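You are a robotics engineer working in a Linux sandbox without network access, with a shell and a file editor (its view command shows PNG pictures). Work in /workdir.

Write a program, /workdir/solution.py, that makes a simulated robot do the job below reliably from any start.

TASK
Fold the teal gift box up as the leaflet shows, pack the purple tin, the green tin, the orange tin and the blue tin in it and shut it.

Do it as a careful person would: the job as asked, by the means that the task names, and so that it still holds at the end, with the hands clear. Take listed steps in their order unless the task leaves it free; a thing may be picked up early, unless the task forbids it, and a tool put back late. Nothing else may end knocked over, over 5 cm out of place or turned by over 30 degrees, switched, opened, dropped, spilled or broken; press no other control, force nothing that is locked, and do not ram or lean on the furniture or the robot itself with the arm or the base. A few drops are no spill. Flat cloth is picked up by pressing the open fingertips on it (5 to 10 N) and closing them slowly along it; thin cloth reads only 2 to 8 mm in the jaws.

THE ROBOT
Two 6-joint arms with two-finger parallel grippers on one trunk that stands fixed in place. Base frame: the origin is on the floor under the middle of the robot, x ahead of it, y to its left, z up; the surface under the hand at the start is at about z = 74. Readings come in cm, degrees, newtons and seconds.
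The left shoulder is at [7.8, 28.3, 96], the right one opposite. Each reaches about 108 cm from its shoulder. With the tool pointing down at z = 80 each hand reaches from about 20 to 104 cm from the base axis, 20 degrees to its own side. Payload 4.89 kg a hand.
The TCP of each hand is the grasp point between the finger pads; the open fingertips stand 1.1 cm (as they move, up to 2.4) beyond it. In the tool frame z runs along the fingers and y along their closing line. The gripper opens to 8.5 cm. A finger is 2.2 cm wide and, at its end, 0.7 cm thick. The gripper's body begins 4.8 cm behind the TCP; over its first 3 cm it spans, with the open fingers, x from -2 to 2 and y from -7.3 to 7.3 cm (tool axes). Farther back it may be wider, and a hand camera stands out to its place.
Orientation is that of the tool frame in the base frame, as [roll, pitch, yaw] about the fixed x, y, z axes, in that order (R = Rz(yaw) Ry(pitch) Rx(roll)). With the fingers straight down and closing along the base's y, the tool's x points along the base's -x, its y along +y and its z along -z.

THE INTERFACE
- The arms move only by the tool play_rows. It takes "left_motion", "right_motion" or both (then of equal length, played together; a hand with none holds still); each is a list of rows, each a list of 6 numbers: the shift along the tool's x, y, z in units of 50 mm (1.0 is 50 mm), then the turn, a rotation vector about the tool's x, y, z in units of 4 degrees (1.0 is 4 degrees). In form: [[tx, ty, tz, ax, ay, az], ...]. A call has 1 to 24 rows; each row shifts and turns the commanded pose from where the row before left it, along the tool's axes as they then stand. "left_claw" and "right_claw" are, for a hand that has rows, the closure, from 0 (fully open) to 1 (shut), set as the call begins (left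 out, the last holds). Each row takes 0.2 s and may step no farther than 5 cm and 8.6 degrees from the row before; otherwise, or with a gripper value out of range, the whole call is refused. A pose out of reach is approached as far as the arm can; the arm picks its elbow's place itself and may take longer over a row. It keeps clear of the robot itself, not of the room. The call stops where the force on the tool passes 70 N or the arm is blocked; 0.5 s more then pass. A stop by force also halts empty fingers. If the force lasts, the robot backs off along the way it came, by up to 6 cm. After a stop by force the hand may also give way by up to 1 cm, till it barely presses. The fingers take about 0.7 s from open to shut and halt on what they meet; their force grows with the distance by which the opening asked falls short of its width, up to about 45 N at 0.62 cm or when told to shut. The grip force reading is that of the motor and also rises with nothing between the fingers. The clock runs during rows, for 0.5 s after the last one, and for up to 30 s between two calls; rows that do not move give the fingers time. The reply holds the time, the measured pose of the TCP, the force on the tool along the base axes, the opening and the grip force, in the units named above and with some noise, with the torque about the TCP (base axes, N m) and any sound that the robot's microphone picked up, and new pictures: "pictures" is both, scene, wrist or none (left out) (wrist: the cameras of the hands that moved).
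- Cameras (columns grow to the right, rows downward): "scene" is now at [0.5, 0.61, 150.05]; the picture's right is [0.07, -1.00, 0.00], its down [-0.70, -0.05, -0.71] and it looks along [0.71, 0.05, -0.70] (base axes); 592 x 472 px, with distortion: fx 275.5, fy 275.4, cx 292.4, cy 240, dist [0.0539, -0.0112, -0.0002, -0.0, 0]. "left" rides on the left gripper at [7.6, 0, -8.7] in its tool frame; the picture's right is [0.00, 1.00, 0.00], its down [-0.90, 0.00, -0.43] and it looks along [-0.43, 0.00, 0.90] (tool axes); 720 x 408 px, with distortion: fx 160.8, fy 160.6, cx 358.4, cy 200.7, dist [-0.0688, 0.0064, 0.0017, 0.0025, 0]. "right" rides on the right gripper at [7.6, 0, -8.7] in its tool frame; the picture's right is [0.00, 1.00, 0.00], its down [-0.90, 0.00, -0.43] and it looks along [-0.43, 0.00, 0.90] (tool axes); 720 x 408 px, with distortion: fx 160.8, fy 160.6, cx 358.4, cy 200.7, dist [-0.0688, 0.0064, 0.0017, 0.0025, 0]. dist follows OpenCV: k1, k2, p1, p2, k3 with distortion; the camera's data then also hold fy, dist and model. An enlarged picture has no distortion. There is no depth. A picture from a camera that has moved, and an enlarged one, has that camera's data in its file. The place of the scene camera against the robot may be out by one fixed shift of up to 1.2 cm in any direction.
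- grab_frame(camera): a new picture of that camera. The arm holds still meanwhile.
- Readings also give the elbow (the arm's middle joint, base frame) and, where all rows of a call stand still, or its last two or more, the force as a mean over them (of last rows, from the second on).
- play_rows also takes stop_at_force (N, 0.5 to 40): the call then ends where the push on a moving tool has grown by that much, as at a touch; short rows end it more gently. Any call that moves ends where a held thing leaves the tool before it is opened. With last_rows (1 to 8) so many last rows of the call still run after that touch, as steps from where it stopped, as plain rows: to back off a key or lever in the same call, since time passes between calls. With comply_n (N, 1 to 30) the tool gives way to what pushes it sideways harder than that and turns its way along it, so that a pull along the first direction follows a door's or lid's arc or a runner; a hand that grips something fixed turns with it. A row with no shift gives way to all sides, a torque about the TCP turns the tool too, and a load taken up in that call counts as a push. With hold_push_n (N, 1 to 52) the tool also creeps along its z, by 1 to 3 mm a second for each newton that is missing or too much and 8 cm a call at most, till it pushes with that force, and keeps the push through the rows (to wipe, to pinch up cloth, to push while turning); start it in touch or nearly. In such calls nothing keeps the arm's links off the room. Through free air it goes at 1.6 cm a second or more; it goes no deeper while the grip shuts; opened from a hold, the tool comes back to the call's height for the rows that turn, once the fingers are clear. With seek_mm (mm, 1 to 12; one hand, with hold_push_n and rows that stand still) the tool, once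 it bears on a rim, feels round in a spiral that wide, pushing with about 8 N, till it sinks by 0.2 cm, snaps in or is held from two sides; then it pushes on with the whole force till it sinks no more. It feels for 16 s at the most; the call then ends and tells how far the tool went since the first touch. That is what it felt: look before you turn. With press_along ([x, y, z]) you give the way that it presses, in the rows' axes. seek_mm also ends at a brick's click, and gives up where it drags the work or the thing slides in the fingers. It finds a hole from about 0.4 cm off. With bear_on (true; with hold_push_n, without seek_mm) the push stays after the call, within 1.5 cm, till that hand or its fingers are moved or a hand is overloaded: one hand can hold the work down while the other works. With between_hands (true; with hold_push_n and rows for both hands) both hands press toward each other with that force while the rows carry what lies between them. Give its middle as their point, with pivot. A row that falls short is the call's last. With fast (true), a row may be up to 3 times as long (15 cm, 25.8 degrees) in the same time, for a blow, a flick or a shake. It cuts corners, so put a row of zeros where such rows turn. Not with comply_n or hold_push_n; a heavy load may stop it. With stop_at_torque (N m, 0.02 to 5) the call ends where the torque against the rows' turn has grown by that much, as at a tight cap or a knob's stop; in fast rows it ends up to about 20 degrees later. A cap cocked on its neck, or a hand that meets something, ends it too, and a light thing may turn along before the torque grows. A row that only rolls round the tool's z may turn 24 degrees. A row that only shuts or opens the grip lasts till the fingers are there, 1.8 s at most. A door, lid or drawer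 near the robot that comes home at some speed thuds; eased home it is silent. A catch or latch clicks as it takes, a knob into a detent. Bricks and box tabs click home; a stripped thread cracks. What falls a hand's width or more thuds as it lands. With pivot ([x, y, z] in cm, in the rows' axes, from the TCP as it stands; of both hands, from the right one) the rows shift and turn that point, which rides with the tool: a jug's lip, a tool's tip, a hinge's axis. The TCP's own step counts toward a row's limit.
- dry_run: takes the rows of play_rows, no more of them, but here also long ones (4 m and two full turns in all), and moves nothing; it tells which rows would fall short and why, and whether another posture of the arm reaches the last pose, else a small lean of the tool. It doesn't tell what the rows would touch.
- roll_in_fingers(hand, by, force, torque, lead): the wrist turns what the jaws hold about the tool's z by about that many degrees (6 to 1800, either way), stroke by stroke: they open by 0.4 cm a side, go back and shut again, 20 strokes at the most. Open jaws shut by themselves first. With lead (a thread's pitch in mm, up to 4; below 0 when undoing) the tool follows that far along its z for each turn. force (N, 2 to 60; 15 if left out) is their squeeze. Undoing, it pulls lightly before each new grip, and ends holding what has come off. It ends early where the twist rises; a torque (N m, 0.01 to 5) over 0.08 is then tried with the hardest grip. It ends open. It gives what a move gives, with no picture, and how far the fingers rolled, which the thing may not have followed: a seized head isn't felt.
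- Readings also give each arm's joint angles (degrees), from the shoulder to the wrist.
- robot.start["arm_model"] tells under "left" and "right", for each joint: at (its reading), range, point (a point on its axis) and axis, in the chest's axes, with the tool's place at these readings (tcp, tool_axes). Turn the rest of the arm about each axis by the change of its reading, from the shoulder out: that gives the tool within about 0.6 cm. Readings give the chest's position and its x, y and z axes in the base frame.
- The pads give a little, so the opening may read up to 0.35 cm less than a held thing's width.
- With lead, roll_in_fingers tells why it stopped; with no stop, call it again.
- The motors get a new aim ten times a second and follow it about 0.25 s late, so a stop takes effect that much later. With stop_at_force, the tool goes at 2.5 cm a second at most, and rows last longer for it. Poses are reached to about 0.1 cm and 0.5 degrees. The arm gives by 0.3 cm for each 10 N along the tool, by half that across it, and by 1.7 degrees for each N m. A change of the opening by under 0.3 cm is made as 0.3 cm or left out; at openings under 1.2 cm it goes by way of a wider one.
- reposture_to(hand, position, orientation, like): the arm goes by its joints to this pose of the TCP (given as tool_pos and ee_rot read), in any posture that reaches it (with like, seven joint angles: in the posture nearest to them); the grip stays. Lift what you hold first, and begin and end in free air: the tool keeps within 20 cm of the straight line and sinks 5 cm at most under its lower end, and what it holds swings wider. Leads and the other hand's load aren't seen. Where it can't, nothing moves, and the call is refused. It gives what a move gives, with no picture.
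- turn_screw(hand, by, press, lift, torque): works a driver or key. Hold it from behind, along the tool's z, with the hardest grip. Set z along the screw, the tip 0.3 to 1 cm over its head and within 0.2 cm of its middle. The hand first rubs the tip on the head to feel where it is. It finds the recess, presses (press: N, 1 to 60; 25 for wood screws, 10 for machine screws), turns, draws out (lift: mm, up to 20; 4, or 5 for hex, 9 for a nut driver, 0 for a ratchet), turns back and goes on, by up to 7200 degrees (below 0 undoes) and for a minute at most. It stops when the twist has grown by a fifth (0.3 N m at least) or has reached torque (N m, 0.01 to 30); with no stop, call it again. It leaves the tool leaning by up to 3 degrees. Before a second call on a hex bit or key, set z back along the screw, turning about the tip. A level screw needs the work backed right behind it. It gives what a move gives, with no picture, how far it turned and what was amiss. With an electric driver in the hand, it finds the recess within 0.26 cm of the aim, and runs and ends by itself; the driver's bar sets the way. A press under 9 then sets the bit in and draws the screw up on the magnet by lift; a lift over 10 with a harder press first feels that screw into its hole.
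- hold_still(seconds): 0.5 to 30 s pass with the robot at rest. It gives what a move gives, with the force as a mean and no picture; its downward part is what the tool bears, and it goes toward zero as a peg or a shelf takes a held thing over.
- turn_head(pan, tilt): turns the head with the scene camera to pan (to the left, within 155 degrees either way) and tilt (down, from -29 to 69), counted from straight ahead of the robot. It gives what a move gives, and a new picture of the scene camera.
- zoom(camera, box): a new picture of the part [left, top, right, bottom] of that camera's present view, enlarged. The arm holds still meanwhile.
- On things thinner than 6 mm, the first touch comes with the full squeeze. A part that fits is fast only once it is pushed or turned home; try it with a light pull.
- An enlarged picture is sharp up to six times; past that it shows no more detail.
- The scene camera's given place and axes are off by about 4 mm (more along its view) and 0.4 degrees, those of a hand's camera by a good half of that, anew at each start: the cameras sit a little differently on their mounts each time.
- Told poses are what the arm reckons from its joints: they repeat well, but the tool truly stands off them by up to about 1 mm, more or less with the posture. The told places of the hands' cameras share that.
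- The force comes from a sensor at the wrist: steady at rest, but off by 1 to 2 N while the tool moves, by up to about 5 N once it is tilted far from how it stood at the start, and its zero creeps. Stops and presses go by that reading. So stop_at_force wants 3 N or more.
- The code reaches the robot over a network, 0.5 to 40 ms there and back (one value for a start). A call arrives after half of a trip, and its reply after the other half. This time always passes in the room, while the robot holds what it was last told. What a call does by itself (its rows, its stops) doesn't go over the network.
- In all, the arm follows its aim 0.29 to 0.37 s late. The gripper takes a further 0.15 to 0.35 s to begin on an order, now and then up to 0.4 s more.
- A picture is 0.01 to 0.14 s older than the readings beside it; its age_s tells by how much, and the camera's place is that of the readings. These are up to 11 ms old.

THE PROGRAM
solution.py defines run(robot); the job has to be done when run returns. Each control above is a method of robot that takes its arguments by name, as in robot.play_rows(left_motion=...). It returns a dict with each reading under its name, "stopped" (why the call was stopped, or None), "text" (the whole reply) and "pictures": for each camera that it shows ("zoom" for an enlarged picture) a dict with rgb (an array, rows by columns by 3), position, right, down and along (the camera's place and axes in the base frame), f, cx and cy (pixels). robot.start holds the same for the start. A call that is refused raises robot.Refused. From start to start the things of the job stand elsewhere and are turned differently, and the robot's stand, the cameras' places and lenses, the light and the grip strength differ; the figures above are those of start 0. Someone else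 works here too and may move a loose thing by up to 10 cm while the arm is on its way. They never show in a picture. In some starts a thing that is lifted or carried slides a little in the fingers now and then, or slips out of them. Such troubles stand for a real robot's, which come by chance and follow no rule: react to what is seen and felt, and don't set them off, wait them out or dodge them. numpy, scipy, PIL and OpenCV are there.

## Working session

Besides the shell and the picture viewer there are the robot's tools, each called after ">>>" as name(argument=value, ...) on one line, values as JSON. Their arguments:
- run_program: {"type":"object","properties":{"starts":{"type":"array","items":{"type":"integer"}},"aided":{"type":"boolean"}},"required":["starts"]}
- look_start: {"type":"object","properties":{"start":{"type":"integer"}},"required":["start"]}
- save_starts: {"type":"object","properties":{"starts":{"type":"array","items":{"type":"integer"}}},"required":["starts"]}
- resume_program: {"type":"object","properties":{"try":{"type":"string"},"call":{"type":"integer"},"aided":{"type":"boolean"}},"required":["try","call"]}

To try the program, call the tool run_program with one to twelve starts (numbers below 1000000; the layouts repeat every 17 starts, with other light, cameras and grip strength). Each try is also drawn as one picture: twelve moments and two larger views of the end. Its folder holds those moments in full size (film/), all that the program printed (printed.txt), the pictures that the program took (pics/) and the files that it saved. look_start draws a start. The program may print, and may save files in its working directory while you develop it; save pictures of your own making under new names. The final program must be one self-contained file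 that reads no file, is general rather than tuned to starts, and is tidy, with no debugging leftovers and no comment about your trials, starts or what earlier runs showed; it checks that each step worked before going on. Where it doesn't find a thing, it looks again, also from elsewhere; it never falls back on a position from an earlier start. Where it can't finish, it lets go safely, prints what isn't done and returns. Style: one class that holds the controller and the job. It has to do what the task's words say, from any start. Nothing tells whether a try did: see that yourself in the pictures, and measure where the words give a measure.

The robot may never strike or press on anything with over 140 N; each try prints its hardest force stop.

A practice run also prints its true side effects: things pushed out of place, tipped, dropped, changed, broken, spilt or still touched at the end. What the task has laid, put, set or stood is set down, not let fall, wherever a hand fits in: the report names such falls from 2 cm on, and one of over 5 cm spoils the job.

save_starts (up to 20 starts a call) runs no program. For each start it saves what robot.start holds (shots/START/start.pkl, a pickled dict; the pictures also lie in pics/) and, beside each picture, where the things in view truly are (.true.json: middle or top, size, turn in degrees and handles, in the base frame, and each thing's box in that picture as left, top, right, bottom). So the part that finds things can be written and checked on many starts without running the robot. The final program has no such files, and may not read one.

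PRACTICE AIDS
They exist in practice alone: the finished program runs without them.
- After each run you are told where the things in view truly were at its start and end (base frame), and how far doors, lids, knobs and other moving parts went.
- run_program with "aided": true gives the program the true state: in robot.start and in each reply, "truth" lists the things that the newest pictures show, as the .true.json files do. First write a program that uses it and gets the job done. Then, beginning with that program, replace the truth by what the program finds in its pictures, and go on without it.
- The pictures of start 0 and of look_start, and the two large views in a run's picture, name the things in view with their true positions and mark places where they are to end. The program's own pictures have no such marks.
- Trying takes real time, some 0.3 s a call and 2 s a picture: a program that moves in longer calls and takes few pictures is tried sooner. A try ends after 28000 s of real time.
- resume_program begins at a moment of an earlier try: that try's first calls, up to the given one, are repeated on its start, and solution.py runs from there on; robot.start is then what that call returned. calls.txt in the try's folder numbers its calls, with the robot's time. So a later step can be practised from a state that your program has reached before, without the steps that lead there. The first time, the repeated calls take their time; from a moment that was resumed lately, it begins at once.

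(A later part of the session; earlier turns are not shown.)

```bash
cd /workdir/dev; cat p2.py
```

```text
class GiftBoxJob:
    """The controller of both arms and the job itself."""

    def __init__(self, robot):
        self.robot = robot
        self.now = robot.start
        self.aim = {hand: self.tool_pose(hand) for hand in HANDS}
        self.opening = {hand: self.now[f'{hand}_width'] for hand in HANDS}
        self.holding_down = {}
        self.scene = None
        self.scene_fix = np.zeros(6)
        self.table = 74.0
        self.edge = None
        self.pose = None
        self.mirror = 1
        self.lid_hand, self.front_hand = HANDS
        self.folds = dict.fromkeys(PANELS, 0.0)
        self.tins = {}
        self.not_at = {colour: [] for colour in TIN_HUES}
        self.packed = set()
        self.carried = {}
        self.misses = 0
        self.random = np.random.default_rng(0)
        self.clicks = 0

    # ---------------------------------------------------------------- moving

    def tool_pose(self, hand):
        axes = Rotation.from_euler('xyz', self.now[f'{hand}_ee_rot'], degrees=True).as_matrix()
        return np.array(self.now[f'{hand}_tool_pos'], float), axes

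    def tip(self, hand):
        """Where the point between the fingertips is, in the base frame."""
        position, axes = self.tool_pose(hand)
        return position + axes[:, 2] * finger_reach(self.opening[hand])

    def force(self, hand):
        """The force on a hand, along the box's axes."""
        return np.array(self.now.get(f'{hand}_mean force', self.now[f'{hand}_ft_force'])) @ self.box_axes()

    def box_axes(self):
        lid_way = level(self.pose[2])
        return np.column_stack([self.mirror * np.cross(lid_way, UP), lid_way, UP])

    def to_base(self, point):
        return np.array([*self.pose[:2], self.table]) + self.box_axes() @ point

    def to_box(self, point):
        return (point - np.array([*self.pose[:2], self.table])) @ self.box_axes()

    def depth(self, point):
        """How far behind the table's edge a point lies."""
        return point[:2] @ self.edge[0][:2] - self.edge[1]

    def finger(self, tip, along=-UP, camera=-X):
        """A pose of the fingertips, given in the box frame."""
        axes = self.box_axes()
        return self.to_base(tip), tool_axes(axes @ along, axes @ camera)

    def own_end(self, hand):
        return Y if hand == self.lid_hand else -Y

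    def play(self, **arguments):
        self.now = self.robot.play_rows(**arguments)
        self.clicks += ' '.join(re.findall(r'heard:.*', self.now['text'])).count('click')
        return self.now['stopped']

    def move(self, paths, opening=None, step=4.5, turn=8.0, rest=0, carrying=False, **options):
        """Lead fingertips through poses (hand -> list). False if a touch or a lost load ended it."""
        self.opening.update(dict.fromkeys(paths, opening) if opening is not None else {})
        options.update({f'{hand}_claw': 1 - opening / FULL_OPENING for hand in paths if opening is not None})
        paths = {hand: [within_reach(hand, *pose) for pose in poses] for hand, poses in paths.items()}
        ahead = [{hand: (tip - axes[:, 2] * finger_reach(self.opening[hand]), axes)
                  for hand, (tip, axes) in zip(paths, poses)} for poses in zip(*paths.values())]
        ahead += ahead[-1:] * rest
        for _ in range(30):
            ahead = in_steps(self.aim, ahead, step, turn)
            batch = ahead[:24]
            rows = {f'{hand}_motion': as_rows([self.aim[hand]] + [poses[hand] for poses in batch]) for hand in paths}
            stopped = self.play(**rows, **options)
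            if stopped or 'out of reach' in self.now['text']:
                self.aim.update({hand: self.tool_pose(hand) for hand in (HANDS if stopped else paths)})
                if stopped and ('as much as was asked' in stopped or carrying and 'left the tool' in stopped):
                    return False
                reason = stopped or 'a pose is out of reach'
                for hand, push in self.holding_down.items():
                    self.bear(hand, push)
                if 'left the tool' not in reason:
                    raise RuntimeError(reason)
                row = re.search(r'row (\d+)', stopped)
                ahead = ahead[min(int(row.group(1)), len(batch)) - 1 if row else 0:]
                continue
            self.aim.update(batch[-1])
            ahead = ahead[24:]
            if not ahead:
                return True
        raise RuntimeError('a move is stopped again and again')

    def go(self, hand, *poses, **options):
        return self.move({hand: list(poses)}, **options)

    def aimed_tip(self, hand):
        position, axes = self.aim[hand]
        return position + axes[:, 2] * finger_reach(self.opening[hand]), axes

    def shift(self, hand, by, **options):
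        tip, axes = self.aimed_tip(hand)
        return self.go(hand, (tip + by, axes), **options)

    def drawn_in(self, point):
        """A point, brought forward if it lies near whatever stands at the back of the table."""
        return point - max(0, self.depth(point) - 30) * self.edge[0] if self.edge else point

    def over(self, hand, pose, height):
        """The poses that lead up to a height, across, and down to a pose."""
        ends = [(np.array([*tip[:2], max(tip[2], self.table + height)]), axes)
                for tip, axes in (self.aimed_tip(hand), pose)]
        return [ends[0], *[(self.drawn_in(tip), axes) for tip, axes in ends], ends[1], pose]

    def travel(self, hand, pose, height=8, rest=1, **options):
        """Go through free air to a pose, and reckon further moves from where the hand has truly come to rest."""
        arrived = self.go(hand, *self.over(hand, pose, height), rest=rest, **options)
        self.aim[hand] = self.tool_pose(hand)
        return arrived

    def touch_down(self, hand, depth, **options):
        """Lower a hand slowly until it bears on something. False if it doesn't."""
        return not self.shift(hand, -UP * depth, step=0.2, stop_at_force=4, **options)

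    def wait(self, seconds):
        self.now = self.robot.hold_still(seconds=seconds)

    def bear(self, hand, push):
        down = self.aim[hand][1].T @ -UP
        self.play(**{f'{hand}_motion': [[0.0] * 6] * 6}, hold_push_n=push, bear_on=True, press_along=down.tolist())

    def descend(self, hand, pose, height, opening):
        """Travel to above a pose, and come down to it feeling for anything in the way."""
        self.travel(hand, self.over(hand, pose, height)[-2], height, opening=opening)
        if not self.go(hand, pose, rest=2, stop_at_force=12):
            raise RuntimeError(f'the {hand} hand meets something on its way down')

    def hold_down(self, hand, x, y, push, lean=35, z=CARD):
        """Pin the box to the table with a hand that leans toward its own end, and see that it is the right spot."""
        own = self.own_end(hand)
        spot = np.array([x, y, z + 0.15]) + PAD_HALF_WIDTH * (UP * sin(lean) - own * cos(lean))
        self.release(hand)
        self.descend(hand, self.finger(spot, leaning(own, lean), own), 9, 4.5)
        self.bear(hand, push)
        self.holding_down[hand] = push
        self.look()
        if np.linalg.norm(self.to_box(self.tip(hand)) - spot) > 1.5:
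            raise RuntimeError('the box has been moved')

    def release(self, hand):
        if self.holding_down.pop(hand, None):
            self.aim[hand] = self.tool_pose(hand)
            self.shift(hand, UP * 4, rest=1)
            self.aim[hand] = self.tool_pose(hand)

    def stand_by(self, hand, height=10):
        """Take a hand out of the scene camera's view, beyond its own end of the box."""
        self.release(hand)
        self.travel(hand, self.finger((-3, 42 if hand == self.lid_hand else -29, height + 2)), height)

    def park(self, *hands):
        for hand in hands:
            self.release(hand)
        rests = {hand: (np.array([42, 58 if hand == 'left' else -58, self.table + 28]), tool_axes(-UP, -X))
                 for hand in hands}
        if any(np.linalg.norm(self.tip(hand) - rests[hand][0]) > 1 for hand in hands):
            self.move({hand: self.over(hand, pose, 20) for hand, pose in rests.items()})

    # ---------------------------------------------------------------- seeing

    def picture(self, reply, fix=None):
        view = dict(next(iter(reply['pictures'].values())))
        view['position'] = np.array(view['position'], float)
        view['axes'] = np.array([view['right'], view['down'], view['along']], float)
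        return view if fix is None else remounted(view, fix)

    def turn_head(self, pan, tilt):
        self.now = self.robot.turn_head(pan=pan, tilt=tilt)
        self.scene = self.picture(self.now)

    def zoom(self, camera, whole, points, fix=None):
        """An enlarged picture of the part of a camera's view `whole` that holds these points."""
        pixels = project(whole if fix is None else remounted(whole, fix), points)
        size = np.array(whole['rgb'].shape[1::-1])
        half = size / 2 * np.clip((np.ptp(pixels, axis=0) / size).max(), 1 / 8, 1)
        middle = np.clip((pixels.min(axis=0) + pixels.max(axis=0)) / 2, half, size - half)
        box = [int(value) for value in (*(middle - half), *(middle + half))]
        return self.picture(self.robot.zoom(camera=camera, box=box), fix)

    def placed(self, pose=None, folds=None):
        return place_panels(self.pose if pose is None else pose, folds or self.folds, self.table, self.mirror)

    def outline(self, guess=None):
        """Points along the edges of all panels, in the base frame."""
        placed = self.placed(folds={**self.folds, **(guess or {})})
        return np.concatenate([SAMPLES[name][0] @ matrix.T + offset for name, (matrix, offset) in placed.items()])

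    def view_box(self, margin=3, guesses=()):
        outline = np.concatenate([self.outline(guess)[::3] for guess in (None, *guesses[::5])])
        points = np.concatenate([outline + margin * way for way in (X, -X, Y, -Y, 2 * UP)])
        return {**self.zoom('scene', self.scene, points, self.scene_fix), 'arms': self.arm_balls()}

    def arm_balls(self):
        """Balls (middle, radius) that hold the hands and forearms."""
        balls = []
        for hand in HANDS:
            tip, axes = self.tip(hand), self.tool_pose(hand)[1]
            balls += [(tip - axes[:, 2] * back, min(3 + 0.6 * back, 8)) for back in range(0, 28, 3)]
            balls.append((tip + axes @ HAND_SHAPE[-1][:3], 3))
            balls += [(middle, 12) for middle in np.linspace(tip - 33 * axes[:, 2], self.now[f'{hand}_elbow'], 8)]
        return balls

    def fit_box(self, view, reaches=(1.2, 0.7, 0.4, 0.35)):
        """Fit the box's pose, and the folds that are neither flat nor locked square, to a picture."""
        bent = [name for name, angle in self.folds.items() if angle not in (0, 90)]

        def folds(change):
            return {**self.folds, **{name: self.folds[name] + more for name, more in zip(bent, change[3:])}}

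        change = fit_edges(lambda c: [(view, self.placed(self.pose + c[:3], folds(c)))],
                           [2, 2, 4] + [1.5] * len(bent), reaches)
        self.pose, self.folds = self.pose + change[:3], folds(change)
        return edge_support(view, self.placed())

    def agreement(self, view, guess, reach):
        """How well a picture agrees with the model, if some folds stand as guessed."""
        found, lacking = count_edges(view, self.placed(folds={**self.folds, **guess}), reach)
        return found - 0.7 * lacking

    def gauge(self, view, name):
        """Set a fold to the angle at which the model agrees best with a picture.

        A far panel shows nearly the same outline flat and upright, so there what the hand has felt counts for more.
        """
        angles, trust = np.arange(0, 115, 3.0), 0.25 if name in ('far side', 'far wing') else 0.04
        scores = [self.agreement(view, {name: angle}, 0.22) - trust * abs(angle - self.folds[name]) for angle in angles]
        self.folds[name] = angles[np.convolve(np.pad(scores, 1, 'edge'), [1, 2, 1], 'valid').argmax()]

    def look(self, *unsure, guesses=(), astray=False):
        """Find the box's pose anew. Measure the folds named, and choose among guesses at linked folds."""
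        pose, folds, fits = self.pose, self.folds, []
        for margin in (3, 14, 25)[astray:]:
            self.pose, self.folds = pose, dict(folds)
            view = self.view_box(margin, guesses)
            if margin > 3:
                self.pose, _ = match_silhouette(view, folds, self.table, self.mirror, pose, margin,
                                                pose[2] + np.arange(-2 * margin, 2 * margin + 1, 2))
                view = self.view_box(3, guesses)
            support = self.fit_box(view)
            if guesses:
                self.folds.update(max(guesses, key=lambda guess: self.agreement(view, guess, 0.55)))
                support = self.fit_box(view)
            if unsure:
                for name in unsure:
                    self.gauge(view, name)
                support = self.fit_box(view, (0.5, 0.35))
            fits.append((support, margin, self.pose, self.folds, view))
            if support > 0.7:
                break
        support, _, self.pose, self.folds, view = max(fits)
        if support < 0.45:
            self.pose, self.folds = pose, folds
            raise RuntimeError("the box isn't seen")
        return view

    def survey(self):
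        """Find the blank and the table's edge, and share out the work between the hands."""
        self.park(*HANDS)
        for pan, tilt in ((0, 45), (35, 45), (-35, 45), (0, 30), (0, 60)):
            self.turn_head(pan, tilt)
            self.pose, score = match_silhouette(self.scene, self.folds, self.table, self.mirror,
                                                level(pan) * 75, 40, np.arange(0, 360, 4))
            if score > 0.65:
                break
        else:
            raise RuntimeError("the blank isn't seen")
        self.fit_box(self.view_box(), (2.0, 1.2, 0.7))
        self.calibrate()
        self.scene = self.picture(self.robot.grab_frame(camera='scene'))
        self.edge = find_table_edge(remounted(self.scene, self.scene_fix), self.pose, self.table)
        if self.edge is None:
            raise RuntimeError("the table's edge isn't seen")
        self.mirror = 1 if np.cross(level(self.pose[2]), UP) @ self.edge[0] > 0 else -1
        self.lid_hand, self.front_hand = HANDS[::self.mirror]

    def calibrate(self):
        """Feel the table's height, and correct the scene camera by a hand camera's views of the blank."""
        hand = hand_for(self.pose)
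        middle = self.to_base((0, 0, 0))
        self.travel(hand, (middle + UP * 2.5, tool_axes(-UP, -X)), 16, opening=0)
        if not self.touch_down(hand, 5):
            raise RuntimeError("the table isn't felt")
        self.shift(hand, -0.4 * UP, step=0.2, rest=2)
        self.table = self.tip(hand)[2] - CARD
        views = []
        for side, along in ((Y, 5), (Y, -9), (-Y, 0)):
            tip = np.array([middle[0] - 3, middle[1] + along, self.table + 13])
            if side[1] < 0:
                self.go(hand, (tip, tool_axes(-UP, -X)))
            self.travel(hand, (tip, tool_axes(-UP, side)), 6)
            views.append(self.picture(self.robot.grab_frame(camera=hand)))
        self.go(hand, (tip, tool_axes(-UP, -X)))
        self.park(hand)
        scene = self.view_box()
        self.pose, _ = match_silhouette(scene, self.folds, self.table, self.mirror, self.pose, 12,
                                        self.pose[2] + np.arange(-30, 31, 2))

        def scenes(change):
            placed = self.placed(self.pose + change[:3])
            return [(remounted(scene, change[3:9]), placed)] + [(remounted(v, change[9:]), placed) for v in views]

        change = fit_edges(scenes, [3, 3, 4] + [0.8] * 3 + [0.4] * 3 + [0.25] * 6, (3, 2, 1, 0.6, 0.35, 0.35))
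        if min(edge_support(*pair) for pair in scenes(change)) < 0.35:
            raise RuntimeError("the cameras disagree about the blank")
        self.pose, self.scene_fix = self.pose + change[:3], self.scene_fix + change[3:9]
```

```bash
cd /workdir/dev; cat p3.py
```

```text
    # ---------------------------------------------------------------- tins

    def close_up(self, camera, middle, half):
        """An enlarged picture of a square of the table."""
        corners = plane_grid(middle, half, self.table, half).reshape(-1, 3)
        if camera == 'scene':
            return self.zoom(camera, self.scene, corners, self.scene_fix)
        return self.zoom(camera, self.picture(self.robot.grab_frame(camera=camera)), corners)

    def in_tray(self, point):
        return (abs(self.to_box(point)[:2]) < 8.5).all()

    def room(self, point):
        """How far a point lies inside the tray's sides and front."""
        x, y, _ = self.to_box(point)
        return min(7.95 - abs(x), 7.85 + y)

    def look_in_tray(self):
        """Find the packed tins anew, and see that they are clear of the walls. Gives the places of any others."""
        grid = self.to_base((0, 0, 0)) + plane_grid((0, 0), 7.5, CARD + TIN_HEIGHT, 0.1) @ self.box_axes().T
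        places = [top - TIN_HEIGHT * UP for top in find_tops(self.look(), grid)]
        for colour in sorted(self.packed):
            places.sort(key=lambda place: np.linalg.norm(place - self.tins[colour]))
            if places and np.linalg.norm(places[0] - self.tins[colour]) < 2.5 and self.room(places[0]) > 3.25:
                self.tins[colour] = places.pop(0)
            else:
                self.packed.remove(colour)
        return places

    def look_for_tin(self, colour):
        """Find a tin roughly: where it last stood, else all over the table, at last with the hands' cameras."""
        def untried(place):
            return all(np.linalg.norm(place - other) > 6 for other in self.not_at[colour])

        inward, last = self.edge[0], self.tins.get(colour)
        along = np.cross(UP, inward)
        middle = self.to_base((0, 8, 0))
        middle += inward * (21 - self.depth(middle))
        looks = [('scene', last, 14)] if last is not None else []
        looks += [('scene', middle + along * side, 25) for side in (36, -36, 0)]
        looks += [('left' if side > 0 else 'right', middle + along * side, 21) for side in (12, -12, 35, -35)]
        best, best_score = (last, 0.3) if last is not None and untried(last) else (None, 0.15)
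        for camera, spot, half in looks:
            if best_score > 0.45 or camera != 'scene' and best is not None:
                break
            if camera != 'scene':
                self.travel(camera, (spot - 2 * inward + 22 * UP, tool_axes(leaning(-inward, 25), -inward)), 20)
            place, score = find_tin(self.close_up(camera, spot, half), colour, self.table, spot, half)
            if camera != 'scene':
                self.park(camera)
            if score > best_score and 0 < self.depth(place) < 55 and stretch(hand_for(place), place) < 112:
                if score > 0.45 or untried(place):
                    best, best_score = place, score
        if best is None:
            raise RuntimeError(f"the {colour} tin isn't seen")
        self.tins[colour] = best
        return best

    def examine_tin(self, hand, colour):
        """Look closely at a tin from two sides. Gives the way that its label faces, or None if it isn't there."""
        near = np.array([*self.tins[colour][:2], self.table])
        side = level(heading_of(SHOULDERS[hand] - near))
        axes = tool_axes(leaning(side, PACKING_LEAN), side)
        hover = near + side * max(5, stretch(hand, near) - EASY_REACH) + 16 * UP
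        views = []
        for by in (-7, 7):
            self.travel(hand, (self.drawn_in(hover + by * axes[:, 1]), axes), 16, opening=7)
            views.append(self.close_up(hand, near, 11))
        middle, face, score = fit_tin(views, colour, near)
        if score < 0.9:
            self.not_at[colour].append(near)
            return None
        above = middle[2] - self.table - CARD * self.in_tray(middle) - TIN_HEIGHT / 2
        stands_flat = above < (1.4 if abs(face[2]) > cos(25) else 0.4)
        if stands_flat:
            sight = np.mean([view['position'] for view in views], axis=0) - middle
            middle, face = middle - sight * above / sight[2], UP * np.sign(face[2])
        self.tins[colour] = middle - UP * TIN_HEIGHT / 2
        return face

    def choose_grip(self, hand, colour, place, grips):
        """The lean and axes of the best of some grips (camera's side, lean, merit): in reach and clear of things."""
        rim = [TIN_RADIUS * level(heading) + TIN_HEIGHT * UP for heading in range(0, 360, 30)]
        things = np.concatenate([self.outline()] + [other + rim for key, other in self.tins.items() if key != colour])

        def rating(grip):
            side, lean, merit = grip
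            axes = tool_axes(leaning(side, lean), side)
            gap = 2.5
            for *part, radius in HAND_SHAPE:
                offsets = things - on_tin(place, axes) - axes @ part
                offsets[:, 2] = np.minimum(offsets[:, 2], 0)
                gap = min(gap, np.linalg.norm(offsets, axis=1).min() - radius)
            too_far = max(stretch(hand, place - HAND_LENGTH * axes[:, 2]) - EASY_REACH, 0)
            return merit + gap + 8 * min(gap - 0.2, 0) - 3 * too_far

        side, lean, _ = max(grips, key=rating)
        return lean, tool_axes(leaning(side, lean), side)

    def holds_tin(self, hand):
        return self.opening[hand] < 4.2 and -0.35 < self.now[f'{hand}_width'] - 2 * TIN_RADIUS < 0.12

    def grip_tin(self, hand, place, axes):
        """Grip a tin across its middle and raise it a little. False if it isn't caught."""
        pads = [place + axes @ (x * PAD_HALF_WIDTH, y * (3 + PAD_THICKNESS), 0) for x in (-1, 1) for y in (-1, 1)]
        if self.in_tray(place) and min(map(self.room, pads)) < 0:
            return False
        opening = 6 if self.in_tray(place) else 7
        grip = on_tin(place, axes)
        wide = grip - axes[:, 2] * (finger_reach(4.1) - finger_reach(opening))
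        self.travel(hand, (wide + 5 * UP, axes), 16, opening=opening)
        if not self.go(hand, (wide, axes), stop_at_force=12) and self.tip(hand)[2] > wide[2] + 0.8:
            return False
        self.go(hand, (grip, axes), opening=4.1, rest=4)
        self.carried[hand] = place
        if self.holds_tin(hand) and self.shift(hand, 1.5 * UP, carrying=True) and self.holds_tin(hand):
            return True
        self.shift(hand, 0, opening=opening, rest=3)
        return False

    def draw_from_walls(self, hand, place):
        """Drag a tin toward the middle of the tray under a fingertip, into view and clear of the walls."""
        spot = self.to_box(place)
        outward = turned(UP * self.random.normal(0, 10 * self.misses)) @ unit(spot * (1, 1, 0))
        limit = 6.5 if spot[2] < 1 else 9
        x, y, _ = np.clip(spot + 1.3 * outward, -limit, limit)
        self.travel(hand, self.finger((x, y, 7.5)), 9, opening=0)
        self.touch_down(hand, 6)
        self.shift(hand, self.box_axes() @ (-3.3 * outward - 0.2 * UP), step=0.4, stop_at_force=15)

    def pick_tin(self, colour):
        """Pick a tin up. Gives the hand and the lean that stands the tin most upright, or None if it fails."""
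        hand = hand_for(self.tins[colour])
        face = self.examine_tin(hand, colour)
        if face is not None:
            place = self.tins[colour]
            sides, tilt = sides_toward(hand, place), np.degrees(np.arccos(face[2]))
            if 0 < tilt < 180:
                side = level(heading_of(face))
                if side @ (SHOULDERS[hand] - place) < 0:
                    side, tilt = -side, -tilt
                sides = [(side, 0)]
            wanted = np.clip(PACKING_LEAN + tilt, -MOST_LEAN, MOST_LEAN)
            grips = [(side, lean, merit - abs(lean - wanted) / 8 + self.random.normal(0, 2 * max(self.misses - 1, 0)))
                     for side, merit in sides for lean in (-MOST_LEAN, -15, 0, PACKING_LEAN, MOST_LEAN)]
            lean, axes = self.choose_grip(hand, colour, place, grips)
            self.misses += 1
            if self.grip_tin(hand, place, axes):
                self.misses = 0
                return hand, np.clip(lean - tilt, -MOST_LEAN, MOST_LEAN)
        if self.in_tray(self.tins[colour]):
            self.draw_from_walls(hand, self.tins[colour])
        self.park(hand)
        return None

    def set_tin_down(self, hand, place, axes, leeway=3.0):
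        """Lower a held tin until it stands, and let go. False if it is lost, or stands higher than it may."""
        grip = on_tin(place, axes)
        if not (self.go(hand, (grip + (leeway + 1) * UP, axes), carrying=True, rest=1) and self.holds_tin(hand)):
            return False
        if not (self.touch_down(hand, leeway + 2, carrying=True) and self.holds_tin(hand)):
            return False
        if self.tip(hand)[2] > grip[2] + leeway:
            return False
        self.shift(hand, 0, opening=5.6, rest=4)
        self.shift(hand, 6 * UP, step=2)
        return True

    def in_the_way(self, point):
        """Whether a tin there would hinder sliding the blank to its working place, or folding it."""
        way = self.way_to_go()
        return (blank_clearance(self.pose + way, point) < 6.3
                or min(blank_clearance(self.pose + share * way, point) for share in np.arange(0.2, 1, 0.1)) < 3.5)

    def free_spots(self, hand, colour):
        """Places on the table, out of the way, where a hand can stand a tin; the best come first."""
        goal = self.pose + self.way_to_go()
        spots = [np.array([*goal[:2], self.table]) + self.edge[0] * x + level(goal[2]) * y
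                 for x in range(-6, 15, 2) for y in range(-44, 58, 2)]
        spots = [spot for spot in spots if stretch(hand, spot) < EASY_REACH - 3
                 and all(np.linalg.norm(spot - other) > 8.5 for key, other in self.tins.items() if key != colour)
                 and blank_clearance(self.pose, spot) > 6 and blank_clearance(goal, spot) > 7.5
                 and not self.in_the_way(spot)]
        middle = np.array([*goal[:2], self.table]) + 7 * level(goal[2])
        return sorted(spots, key=lambda spot: np.linalg.norm(spot - self.tins[colour])
                      + 2 * abs((spot - middle) @ level(goal[2])))

    def clear_height(self, *ends):
        """How high the fingertips must go for a held tin to pass over the box between two points."""
        outline = self.outline()
        gaps = np.linalg.norm((outline[:, None] - np.linspace(*ends, 30))[..., :2], axis=-1).min(axis=1)
        return max([TIN_HEIGHT, *(outline[gaps < 9, 2] - self.table)]) + HEADROOM

    def set_aside(self, colour, hand, lean):
        """Stand a held tin on a free spot."""
        spots = self.free_spots(hand, colour)
        while spots and self.holds_tin(hand):
            spot = spots[0]
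            grips = [(side, lean, merit) for side, merit in sides_toward(hand, spot)]
            axes = self.choose_grip(hand, colour, spot, grips)[1]
            height = self.clear_height(self.tip(hand), spot)
            if (self.travel(hand, (on_tin(spot, axes) + 4 * UP, axes), height, carrying=True)
                    and self.set_tin_down(hand, spot, axes)):
                self.tins[colour] = spot
                break
            spots = [other for other in spots if np.linalg.norm(other - spot) > 10]
        else:
            if self.holds_tin(hand):
                raise RuntimeError(f'there is no room for the {colour} tin')
        self.park(hand)

    def clear_the_way(self):
        """Set aside the tins that stand too near the blank's path or its working place. Gives their colours."""
        hindering = [colour for colour in TIN_HUES if self.in_the_way(self.look_for_tin(colour))]
        for colour in hindering:
            held = self.pick_tin(colour)
            if held:
                self.set_aside(colour, *held)
        return hindering

    # ---------------------------------------------------------------- sliding the blank

    def way_to_go(self):
        """From the box's pose to the one at which both hands reach all of it: along the table's edge."""
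        inward, offset = self.edge
        y = -7.0 * self.mirror
        goal = [(offset + WORK_DEPTH - inward[1] * y) / inward[0], y, heading_of(self.mirror * np.cross(UP, inward))]
        way = goal - self.pose
        return np.array([*way[:2], wrap(way[2])])

    def sliding_spot(self, places):
        """The first of some places along the blank where a finger has the table under it."""
        for y in places:
            x = np.clip(WORK_DEPTH - self.depth(self.to_base((0, y, 0))), -3, 4)
            if self.depth(self.to_base((x, y, 0))) > 2.5:
                break
        return x, y

    def slide_blank(self, way):
        """Slide the blank some of the way under two fingertips, which go further as they slip on it."""
        start, way = self.pose, way * (1.25, 1.25, 1.4)
        length = np.linalg.norm(way[:2]) + 0.42 * abs(way[2])
        shares = np.linspace(0, min(1, 12 / length), int(min(length, 12) / 0.7) + 2)
        flat = not any(self.folds.values())
        spots = {self.front_hand: self.sliding_spot((-11, -5) if flat else (-3,)),
                 self.lid_hand: self.sliding_spot((26, 21, 16) if flat else (21, 16))}

        def fingers(shares, z):
            paths = {hand: [] for hand in spots}
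            for share in shares:
                self.pose = start + share * way
                for hand, spot in spots.items():
                    paths[hand].append(self.finger((*spot, z)))
            return paths

        pressing = CARD - 6 / ARM_STIFFNESS
        self.move({hand: self.over(hand, path[0], 8) for hand, path in fingers([0], 6).items()}, opening=0)
        if self.move(fingers([0], 1.2), stop_at_force=12):
            self.move(fingers([0], pressing), step=0.6, rest=1)
            with suppress(RuntimeError):
                self.move(fingers(shares[1:], pressing))
        self.park(*HANDS)
        self.look(astray=True)

    def bring_to_work(self, slack):
        """Bring the box within some slack of its working place, with no tin in the way."""
        for _ in range(15):
            way = self.way_to_go()
            if abs(self.depth(self.to_base((0, 23, 0))) - self.depth(self.pose) - 0.45) < 2.1 * slack:
                way[2] = 0
            there = not way[2] and abs(self.depth(self.pose) - WORK_DEPTH) < slack and np.linalg.norm(way) < 5 * slack
            if there and self.holding_down:
                return
            self.park(*HANDS)
            if self.clear_the_way():
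                self.look()
            elif there:
                return
            else:
                self.slide_blank(way)
        raise RuntimeError("the blank doesn't slide to its working place")
```

```bash
cd /workdir/dev; cat p4.py p5.py; echo ------; cat r.py rfull.py; cat mk.sh lg.sh
```

```text
    # ---------------------------------------------------------------- folding

    def crack(self, hand, hinge, out, length, push, arc=40):
        """Lever a flat panel off the table by its cut edge. Gives the hinge as felt, or None if it slips off."""
        camera = self.own_end(hand) if out[0] else -X
        down = 7

        def pad(radius, z):
            return self.finger(hinge + out * (radius + PAD_THICKNESS) + UP * (z - CARD / 2), -UP, camera)

        self.travel(hand, pad(length + 0.7, 0.7), 7, opening=0, rest=2)
        free = self.force(hand)
        self.go(hand, pad(length + 0.7, -0.2), step=0.25, rest=2)
        for tries in range(6):
            force = self.force(hand) - free
            if force @ out > push - 2 and force[2] > down / 2:
                break
            deeper = -UP * np.clip((down - force[2]) / ARM_STIFFNESS, -0.3, 0.4)
            inward = -self.box_axes() @ out * (np.clip((push - force @ out) / 22, -0.3, 0.6) if tries else 1.1)
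            tip, axes = self.aimed_tip(hand)
            self.go(hand, (tip + deeper, axes), (tip + deeper + inward, axes), step=0.15, rest=2)
        felt = (self.to_box(self.tip(hand)) - hinge) @ out - PAD_THICKNESS - length + 0.15
        start, axes = self.aimed_tip(hand)
        start[2] = self.tip(hand)[2]
        swing = [slope(out, angle)[0] * (length - 0.1 * min(1, angle / 20)) - out * length
                 for angle in np.linspace(0, arc, 5)]
        self.go(hand, *[(start + self.box_axes() @ by, axes) for by in swing], rest=2)
        if (self.force(hand) - free) @ out > 4:
            return hinge + out * felt
        self.shift(hand, self.box_axes() @ (out * 3 + UP))
        return None

    def get_under(self, hand, hinge, out, length, camera, scoop):
        """Bring the fingers' narrow side under the edge of a panel that stands a little off the table."""
        def edge_on(radius, z):
            return self.finger(hinge + out * (radius + PAD_HALF_WIDTH) + UP * (z - CARD / 2), -UP, camera)

        if self.tip(hand)[2] > self.table + 6:
            self.travel(hand, edge_on(length + 1, 2.2), 7, opening=0)
        else:
            self.go(hand, (edge_on(length + 1, 2.2)[0], self.aim[hand][1]), edge_on(length + 1, 2.2))
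        self.go(hand, *[edge_on(length + more, 0.15) for more in (0.5, -0.3, -0.9)], edge_on(length - scoop, 0.65))

    def fold_over(self, hand, name, at, top, seconds, firm=0, push=21):
        """Lift a panel off the table and bend it so far over that it springs back to where it belongs."""
        _, hinge, out, outline = PANELS[name]
        length = ((np.array(outline) - hinge) @ out).max()
        hinge, out = np.array([*hinge, CARD / 2]) + at * Y, np.array([*out, 0.0])
        free = self.force(hand)
        if self.folds[name] < 12:
            hinge = self.crack(hand, hinge, out, length, push)
            if hinge is None:
                return
        camera = -X if out[0] else self.own_end(hand)

        def holding(angle):
            return self.finger(beside(hinge, out, angle, length), -UP, camera)

        if name.endswith('side'):
            hinge = hinge - 2 * Y
        self.get_under(hand, hinge, out, length, camera, 1.0)
        self.go(hand, *map(holding, np.linspace(45, top, 9)), rest=2)
        while firm and top < 160 and np.linalg.norm(self.force(hand) - free) < firm:
            top += 4
            self.go(hand, holding(top), rest=2)
        felt = np.linalg.norm(self.force(hand) - free) > 2
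        self.folds[name] = top * (0.57 if seconds else 0.5) if felt else 15.0
        if seconds:
            self.wait(seconds)
        self.go(hand, *map(holding, np.linspace(top, 55, 6)))
        self.shift(hand, self.box_axes() @ (out * 0.5 + UP * 4))

    def fold_ear(self, hand, name, top, lean):
        """Sweep an ear round its upright hinge, with the fingertips low and leading."""
        side, _, out, outline = PANELS[name]
        outward, onward = np.sign(outline[0][0]) * X, np.array([*out, 0.0])
        hinge = outward * (8.1 + 1.2 * cos(self.folds[side]) / sin(self.folds[side])) + onward * 8.4 + UP * 1.2

        def behind_ear(angle, gap=0.0, up=0.0):
            along, behind = onward * cos(angle) - outward * sin(angle), outward * cos(angle) + onward * sin(angle)
            axes = tool_axes(leaning(behind, lean), -X)
            half = PAD_HALF_WIDTH * abs(behind @ axes[:, 0]) + 1.25 * abs(behind @ axes[:, 1])
            return self.finger(hinge + along * 4 + behind * (half + CARD / 2 + gap) + UP * up, axes[:, 2])

        self.travel(hand, behind_ear(-5, 1.2), 7, opening=0)
        self.go(hand, *map(behind_ear, np.linspace(-5, top, 15)), rest=2)
        self.wait(3)
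        self.go(hand, *map(behind_ear, np.linspace(top, 65, 7)), behind_ear(65, up=5))
        self.folds[name] = top * 0.55

    def fold_until(self, hand, name, least, fold, *arguments, **options):
        """Make a fold, and again for as long as a look shows that it stands at less than it should."""
        tries = 0
        while self.folds[name] < least:
            if tries == 4:
                raise RuntimeError(f"the {name} doesn't stay folded")
            tries += 1
            with suppress(RuntimeError):
                fold(hand, name, *arguments, **options)
            self.stand_by(hand)
            self.look(name)

    def on_inner_wall(self, wall, bend, overlap):
        """The fingers' pose behind the inner wall, for the front wall's angle and the bend above it."""
        top = np.array([0, -8.65, CARD / 2]) + 4.35 * slope(-Y, wall)[0] + 0.6 * slope(-Y, wall + 0.6 * bend)[0]
        return self.finger(beside(top, -Y, wall + bend, 4.2, overlap), -UP, -Y)

    def raise_front(self):
        """Lift the front wall by the inner wall's edge, curl that over the ears and press the wall's top flat.

        The edge clings to the fingers, so they rise with it: bent too far, its crease would give before the top's.
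        The ears prop up a top that leans over them, so the press ends by drawing it outward.
        """
        hand = self.front_hand
        if self.folds['front wall'] < 30 and self.folds['wall top'] + self.folds['inner wall'] < 12:
            if self.crack(hand, np.array([0, -13.0, CARD / 2]), -Y, 4.8, 19, arc=42) is None:
                return False
        self.get_under(hand, np.array([0, -8.5, CARD / 2]), -Y, 9.15, -Y, 1.15)
        steps = ((5, 42, 1.5), (15, 42, 1.5), (30, 40, 1.6), (45, 35, 1.7), (60, 28, 1.9),
                 (75, 20, 2), (88, 15, 1.8), (90, 30, 1.6), (90, 50, 1.4), (90, 70, 1.3))
        self.go(hand, *[self.on_inner_wall(*step) for step in steps], step=0.8, rest=2)
        pressing = [self.finger((0, y, z), -UP, -Y) for y, z in ((-8.1, 5.7), (-8.62, 5.1), (-8.68, 2.9))]
        self.go(hand, *pressing, step=0.3, rest=2)
        self.go(hand, self.finger((0, -9.2, 2.9), -UP, -Y), step=0.1, rest=2)
        self.wait(3)
        flat = -0.6 < self.tip(hand)[2] - self.table - WALL_HEIGHT < 0.05
        self.shift(hand, 9 * UP, step=1.5)
        return flat

    def press_beside_pinch(self):
        """Move the hand that pins the box onto the pinched wall's top, to drive the tabs in as the pinch eases."""
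        hand = self.lid_hand
        self.release(hand)
        self.travel(hand, self.finger((-6, -8.3, WALL_HEIGHT + 0.6), leaning(unit([-2, 1, 0]), 30), Y), opening=0)
        self.bear(hand, 40)
        self.holding_down[hand] = 40

    def roll_inner_wall(self, helped):
        """Catch the front wall with one pad, and with the other turn the inner wall down and in at its very foot."""
        hand = self.front_hand

        def outer_pad(opening, lean, y, z, back=0):
            along, x = leaning(-Y, lean), 4.5 if helped and opening < 2.5 else 0
            return self.finger(np.array([x, y, z]) + slope(Y, lean)[0] * opening / 2 - along * back, along)

        arc = [np.array([-8.65, CARD / 2]) + 3.4 * np.array([-cos(angle), sin(angle)]) for angle in range(14, 80, 13)]
        self.travel(hand, outer_pad(7.5, 45, *arc[0], back=7), 11, opening=7.5)
        self.go(hand, *[outer_pad(7.5, 45, *point) for point in arc], step=1, rest=1)
        steps = ((5.8, 45, -9.2, 3.5), (4.2, 45, -9.1, 3.5), (4.2, 20, -9.1, 3.5), (4.2, 0, -9.0, 3.2),
                 (3.8, 0, -8.95, 2.5), (3.4, 0, -8.9, 2.0), (3.0, 0, -8.9, 1.5), (3.0, 0, -8.9, 0.45),
                 (2.3, 0, -8.9, 0.45), (1.6, 0, -8.9, 0.5), (0.3, 0, -8.5, 0.6))
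        for opening, lean, y, z in steps:
            self.go(hand, outer_pad(opening, lean, y, z), opening=opening, step=0.4, turn=5, rest=3)
            if np.linalg.norm(self.force(hand)) > 30:
                break
        flat = self.now[f'{hand}_width'] < 1.15
        if flat and helped:
            with suppress(RuntimeError):
                self.press_beside_pinch()
        self.shift(hand, 0, opening=4.5, rest=3)
        self.shift(hand, 8 * UP)
        if flat and helped:
            self.stand_by(hand)
            self.stand_by(self.lid_hand)
        return flat

    def press_tabs_home(self):
        hand = self.front_hand
        for x in (0, -4.5, 4.5):
            self.travel(hand, self.finger((x, -8.35, 5.4)), 7, opening=0, rest=3)
            self.go(hand, self.finger((x, -8.35, 3.0)), step=0.3, rest=4)
            self.go(hand, self.finger((x, -8.35, 6)), step=1)
            if self.clicks >= 2:
                return

    def fold_front(self):
        """Raise the front wall and roll the inner wall in over the ears, until both tabs have clicked."""
        guesses = [{'front wall': wall, 'wall top': min(0.6 * bend, 90), 'inner wall': bend - min(0.6 * bend, 90)}
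                   for wall in np.arange(0, 91, 10.0) for bend in np.arange(0, 181, 15.0)]
        pinched = False
        for _ in range(5):
            if self.clicks >= 2:
                return
            if not self.holding_down:
                self.hold_down(self.lid_hand, 0, 5.4, 48)
            with suppress(RuntimeError):
                bend = self.folds['wall top'] + self.folds['inner wall']
                raised = bend > 55 or self.raise_front()
                if bend > 160 or raised and self.roll_inner_wall(helped=pinched):
                    pinched = True
                    self.press_tabs_home()
            self.stand_by(self.front_hand)
            if self.clicks >= 2:
                self.folds.update({name: 90.0 for name in PANELS
                                   if name in guesses[0] or name.endswith(('side', 'front ear'))})
            self.look(guesses=guesses if self.clicks < 2 else ())
        if self.clicks < 2:
            raise RuntimeError("the inner wall's tabs don't click home")

    def fold_tray(self):
        """The leaflet's steps 2 to 5: the sides, the front ears, the front wall and the inner wall."""
        self.bring_to_work(0.55 if self.folds['near side'] < 12 else 1.5)
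        self.stand_by(self.front_hand)
        self.hold_down(self.lid_hand, 0, 5.4, 48)
        for word in ('far', 'near'):
            self.fold_until(self.front_hand, f'{word} side', 72, self.fold_over, -0.5, 140, 8, firm=10.5, push=19)
        for word in ('far', 'near'):
            self.fold_until(self.front_hand, f'{word} front ear', 65, self.fold_ear, 165, 13)
        self.fold_front()

    def fold_back_ears(self):
        self.bring_to_work(1.5)
        self.stand_by(self.lid_hand)
        self.hold_down(self.front_hand, 0, -1.9, 25)
        for word in ('near', 'far'):
            self.fold_until(self.lid_hand, f'{word} back ear', 70, self.fold_ear, 155, 7)

    def swing_lid_up(self, hand, name):
        """Hook one pad under the flap and swing the back wall upright, with the lid on it."""
        rest, lid, flap = self.folds[name], self.folds['lid'], self.folds['flap']

        def hook(wall, sag=0, by=(0, 0, 0)):
            along, behind = slope(Y, wall + lid + sag + flap)
            crease = np.array([0, 8.65, CARD / 2]) + 4.35 * slope(Y, wall)[0] + 16.25 * slope(Y, wall + lid + sag)[0]
            return self.finger(crease + 2 * along + CARD / 2 * behind + 3.75 * slope(Y, 135)[0] + by, leaning(Y, 45))

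        height = self.outline()[:, 2].max() - self.table + 4
        self.travel(hand, hook(rest, by=(0, 3, -0.2)), height, opening=7.5)
        self.go(hand, hook(rest, by=(0, 0.2, -0.2)), step=1, rest=1)
        self.go(hand, *[hook(wall, 10) for wall in np.linspace(rest, 86, 12)], step=2.5, rest=5)
        self.go(hand, *map(hook, np.linspace(86, 30, 8)), hook(30, by=(0, 5, 3)), step=3)
        self.folds[name] = 33.0

    def fold_back_wall(self):
        """Turn the flap up a little to have something to lift the lid by, and raise the back wall with it."""
        if self.folds['flap'] < 24:
            self.bring_to_work(1.5)
            self.stand_by(self.lid_hand)
            self.hold_down(self.front_hand, 0, 17.5, 48, lean=30)
            self.fold_until(self.lid_hand, 'flap', 24, self.fold_over, 0, 65, 0)
        self.stand_by(self.lid_hand)
        self.hold_down(self.front_hand, 0, -1.9, 25)
        self.fold_until(self.lid_hand, 'back wall', 18, self.swing_lid_up)

    def crease_lid(self):
        """Lay the lid back, which tips the tray, and crease its wings and flap against the table."""
        self.stand_by(self.lid_hand, 18)
        self.folds.update({'floor': 25.0, 'back wall': 0.0, 'lid': 0.0})
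        self.hold_down(self.front_hand, 0, 17.5, 48, lean=30)
        self.look('floor')
        for word in ('far', 'near'):
            self.fold_until(self.lid_hand, f'{word} wing', 87, self.fold_over, 23, 167, 8)
        self.fold_until(self.lid_hand, 'flap', 42, self.fold_over, 0, 100, 0)
        self.folds.update({'floor': 0.0, 'back wall': 28.0})
        self.hold_down(self.front_hand, 0, -1.9, 10)
        self.look('back wall')

    # ---------------------------------------------------------------- packing and shutting

    def pack_tin(self, colour, hand, lean):
        """Carry a held tin to a free slot, over the open lid if it comes from that end, and stand it there."""
        def rating(slot):
            room = min([np.linalg.norm(self.to_box(self.tins[other])[:2] - slot) for other in self.packed] + [5.3])
            return 20 * room + slot[1] * self.own_end(hand)[1] + slot[0] / 2

        x, y = max(SLOTS, key=rating)
        side = unit([-1, -np.sign(x * y), 0])
        place, axes = self.finger((x, y, CARD), leaning(side, lean), side)
        low = WALL_HEIGHT + HEADROOM
        above = np.array([*on_tin(place, axes)[:2], self.table + low]), axes
        start = self.to_box(self.tip(hand))
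        if start[1] > 8:
            height = self.outline()[:, 2].max() - self.table + HEADROOM
            path = self.over(hand, (self.to_base((0, np.clip(start[1], 12, 23), height)), axes), height)
            path += [(self.to_base((x, 10, low)), axes), above]
        else:
            path = self.over(hand, above, low)
        path.append((on_tin(place, axes) + 2.7 * UP, axes))
        if self.go(hand, *path, carrying=True, step=3) and self.set_tin_down(hand, place, axes, 1.7):
            self.tins[colour] = place
            self.packed.add(colour)
        elif self.holds_tin(hand):
            raise RuntimeError(f'the {colour} tin finds nothing to stand on')
        self.park(hand)

    def pack_tins(self):
        """Pack the tins one after the other, until a look shows them all in the tray, clear of its walls."""
        self.park(*HANDS)
        for _ in range(16):
            strays = self.look_in_tray()
            left = [colour for colour in TIN_HUES if colour not in self.packed]
            if not left:
                return
            if strays:
                colour = min(left, key=lambda colour: len(self.not_at[colour]))
                self.tins[colour] = strays[0]
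            else:
                colour = left[0]
                self.look_for_tin(colour)
            held = self.pick_tin(colour)
            if held:
                (self.pack_tin if held[1] == PACKING_LEAN and not strays else self.set_aside)(colour, *held)
        raise RuntimeError("the tins can't all be packed")

    def on_front_wall(self, lean, sink):
        """A pose of shut fingers on the front wall's top, from which they can tip upright to overhang it."""
        along, under = slope(Y, lean - 90)
        return self.finger(np.array([2, -8.785, WALL_HEIGHT - sink]) - 0.45 * under, along, -Y)

    def behind_lid(self, wall, lid, length, lean, gap=0.0):
        """The fingers' pose with a corner behind the lid, some length from its hinge, at these two folds."""
        along, behind = slope(Y, wall + lid)
        half = slope(Y, -lean)[0] * PAD_HALF_WIDTH
        hinge = np.array([-2, 8.65, CARD / 2]) + 4.35 * slope(Y, wall)[0]
        touch = hinge + along * length + behind * (CARD / 2 + gap)
        return self.finger(touch + half * np.sign(half @ behind), leaning(Y, lean), Y)

    def swing_lid_shut(self):
        """Swing the lid over from behind, while the other hand's finger turns the flap in behind the front wall."""
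        hand, guide = self.lid_hand, self.front_hand
        wall, lid = self.folds['back wall'], self.folds['lid']

        def on_lid(*angles):
            return [self.behind_lid(90, angle, 9.8 + 0.015 * angle, 35) for angle in angles]

        height = self.outline()[:, 2].max() - self.table + 3
        if wall + lid < 60:
            self.travel(hand, self.behind_lid(wall, lid, 19, 45, 1.5), height, opening=0)
            steps = [(wall, lid, 14.8, 45, 1), ((wall + 55) / 2, lid, 14.8, 45), (55, lid, 14.3, 45),
                     (63, lid, 12, 43), (70, lid, 10, 40), (80, lid, 9.3, 35), (90, lid, 9.5, 35)]
        else:
            self.travel(hand, self.behind_lid(wall, lid, 12, 35, 5), height, opening=0)
            steps = [(wall, lid, 9, 35, 1)] + [(angle, lid, 9, 35) for angle in np.linspace(wall, 90, 5)]
        self.go(hand, *[self.behind_lid(*step) for step in steps], step=2.5, rest=2)
        self.go(hand, *on_lid(*np.linspace(min(lid + 10, 68), 68, 8)), step=2.5, rest=2)
        self.go(guide, *[self.on_front_wall(lean, 0.8) for lean in (28, 21, 14, 7, 0)], rest=2)
        self.go(hand, *on_lid(73, 78, 83), step=0.3, rest=2)
        self.go(guide, *[self.on_front_wall(lean, 0.8) for lean in (7, 14, 21, 28)], self.on_front_wall(35, -7))
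        self.go(hand, *on_lid(86, 89, 91), step=0.3, rest=4, stop_at_force=14)
        self.go(hand, *on_lid(88, 50))
        self.folds.update({'back wall': 87.0, 'lid': 93.0, 'flap': 88.0})

    def shut_lid(self):
        """Shut the lid on the packed tins, and see that it stays down with the hands clear."""
        guesses = [{'back wall': wall, 'lid': lid, 'flap': 88.0 if wall + lid > 162 else self.folds['flap']}
                   for wall in np.arange(7, 88, 8.0) for lid in np.arange(1, 99, 3.0) if -55 < lid - wall < 15]
        for _ in range(5):
            self.look(guesses=guesses)
            if self.folds['back wall'] + self.folds['lid'] > 174:
                return
            if self.folds['back wall'] < 18:
                self.fold_back_wall()
                self.park(*HANDS)
            self.descend(self.front_hand, self.on_front_wall(35, -0.5), 9, 0)
            self.go(self.front_hand, self.on_front_wall(35, 0.7), step=0.6, rest=2)
            self.look()
            if np.linalg.norm(self.on_front_wall(35, 0.3)[0] - self.tip(self.front_hand)) < 1:
                self.swing_lid_shut()
            self.park(*HANDS)
            self.wait(5)
        raise RuntimeError("the lid doesn't stay shut")

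    # ---------------------------------------------------------------- the whole job

    def let_go(self):
        """Put back a tin that is held, take the fingers off the box and park both hands."""
        for hand in HANDS:
            with suppress(RuntimeError, self.robot.Refused):
                self.release(hand)
                if self.holds_tin(hand):
                    place, axes = self.carried[hand], self.aim[hand][1]
                    self.travel(hand, (on_tin(place, axes) + 4 * UP, axes), self.clear_height(self.tip(hand), place))
                    self.set_tin_down(hand, place, axes)
                elif self.now[f'{hand}_width'] > self.opening[hand] + CARD / 2:
                    self.shift(hand, 0, opening=self.now[f'{hand}_width'] + 2, rest=3)
                self.shift(hand, -6 * self.aim[hand][1][:, 2])
        with suppress(RuntimeError, self.robot.Refused):
            self.park(*HANDS)

    def attempt(self, step):
        """Take a step. Where it fails, let go, look at the box afresh and take the step again."""
        for failures in range(4):
            try:
                if failures and step != self.survey:
                    self.look()
                step()
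                return True
            except (RuntimeError, ValueError, self.robot.Refused) as trouble:
                print(f'{step.__name__}: {trouble}')
                self.let_go()
        return False

    def run(self):
        steps = {
            'finding the blank': self.survey,
            'folding the sides and the front': self.fold_tray,
            'folding the back ears': self.fold_back_ears,
            'raising the back wall': self.fold_back_wall,
            "creasing the lid's wings and flap": self.crease_lid,
            'packing the tins': self.pack_tins,
            'shutting the lid': self.shut_lid,
        }
        for done, step in enumerate(steps.values()):
            if not self.attempt(step):
                print(f"Not done: {', '.join(list(steps)[done:])}.")
                return
        print('The box is folded, packed and shut.')


def run(robot):
    GiftBoxJob(robot).run()
------
def _play(s,**a):
    fr=sys._getframe(1); n=[]
    while fr: n.append(fr.f_code.co_name); fr=fr.f_back
    return GiftBoxJob.play(s,**a,pictures='scene' if 'swing_lid_up' in n or 'hold_down' in n and 'crease_lid' in n else 'none')
Dbg.play=_play
def run(robot):
    def f(b):
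        b.verbose=('swing_lid_up',)
        for k in STEPS[:3]:
            if not b.attempt(getattr(b,k)): return
        b.step('fold_back_wall'); b.step('crease_lid')
    guarded(robot,f)
def _play(s,**a):
    fr=sys._getframe(1); n=[]
    while fr: n.append(fr.f_code.co_name); fr=fr.f_back
    return GiftBoxJob.play(s,**a,pictures='scene' if 'roll_inner_wall' in n and s.to_box(s.tip(s.front_hand))[2]<1.8 else 'none')
Dbg.play=_play
def run(robot):
    def f(b):
        b.verbose=('raise_front','roll_inner_wall')
        b.run()
    guarded(robot,f)
#!/bin/bash
cd /workdir/dev; cat "$@" > /workdir/solution.py; python3 -m py_compile /workdir/solution.py
#!/bin/bash
grep -v "left the tool" /workdir/runs/$1/log.txt | sed -E 's/err\[[^]]*\]//; s/  +/ /g; s/\[ /[/g' | cut -c1-${2:-120}
```

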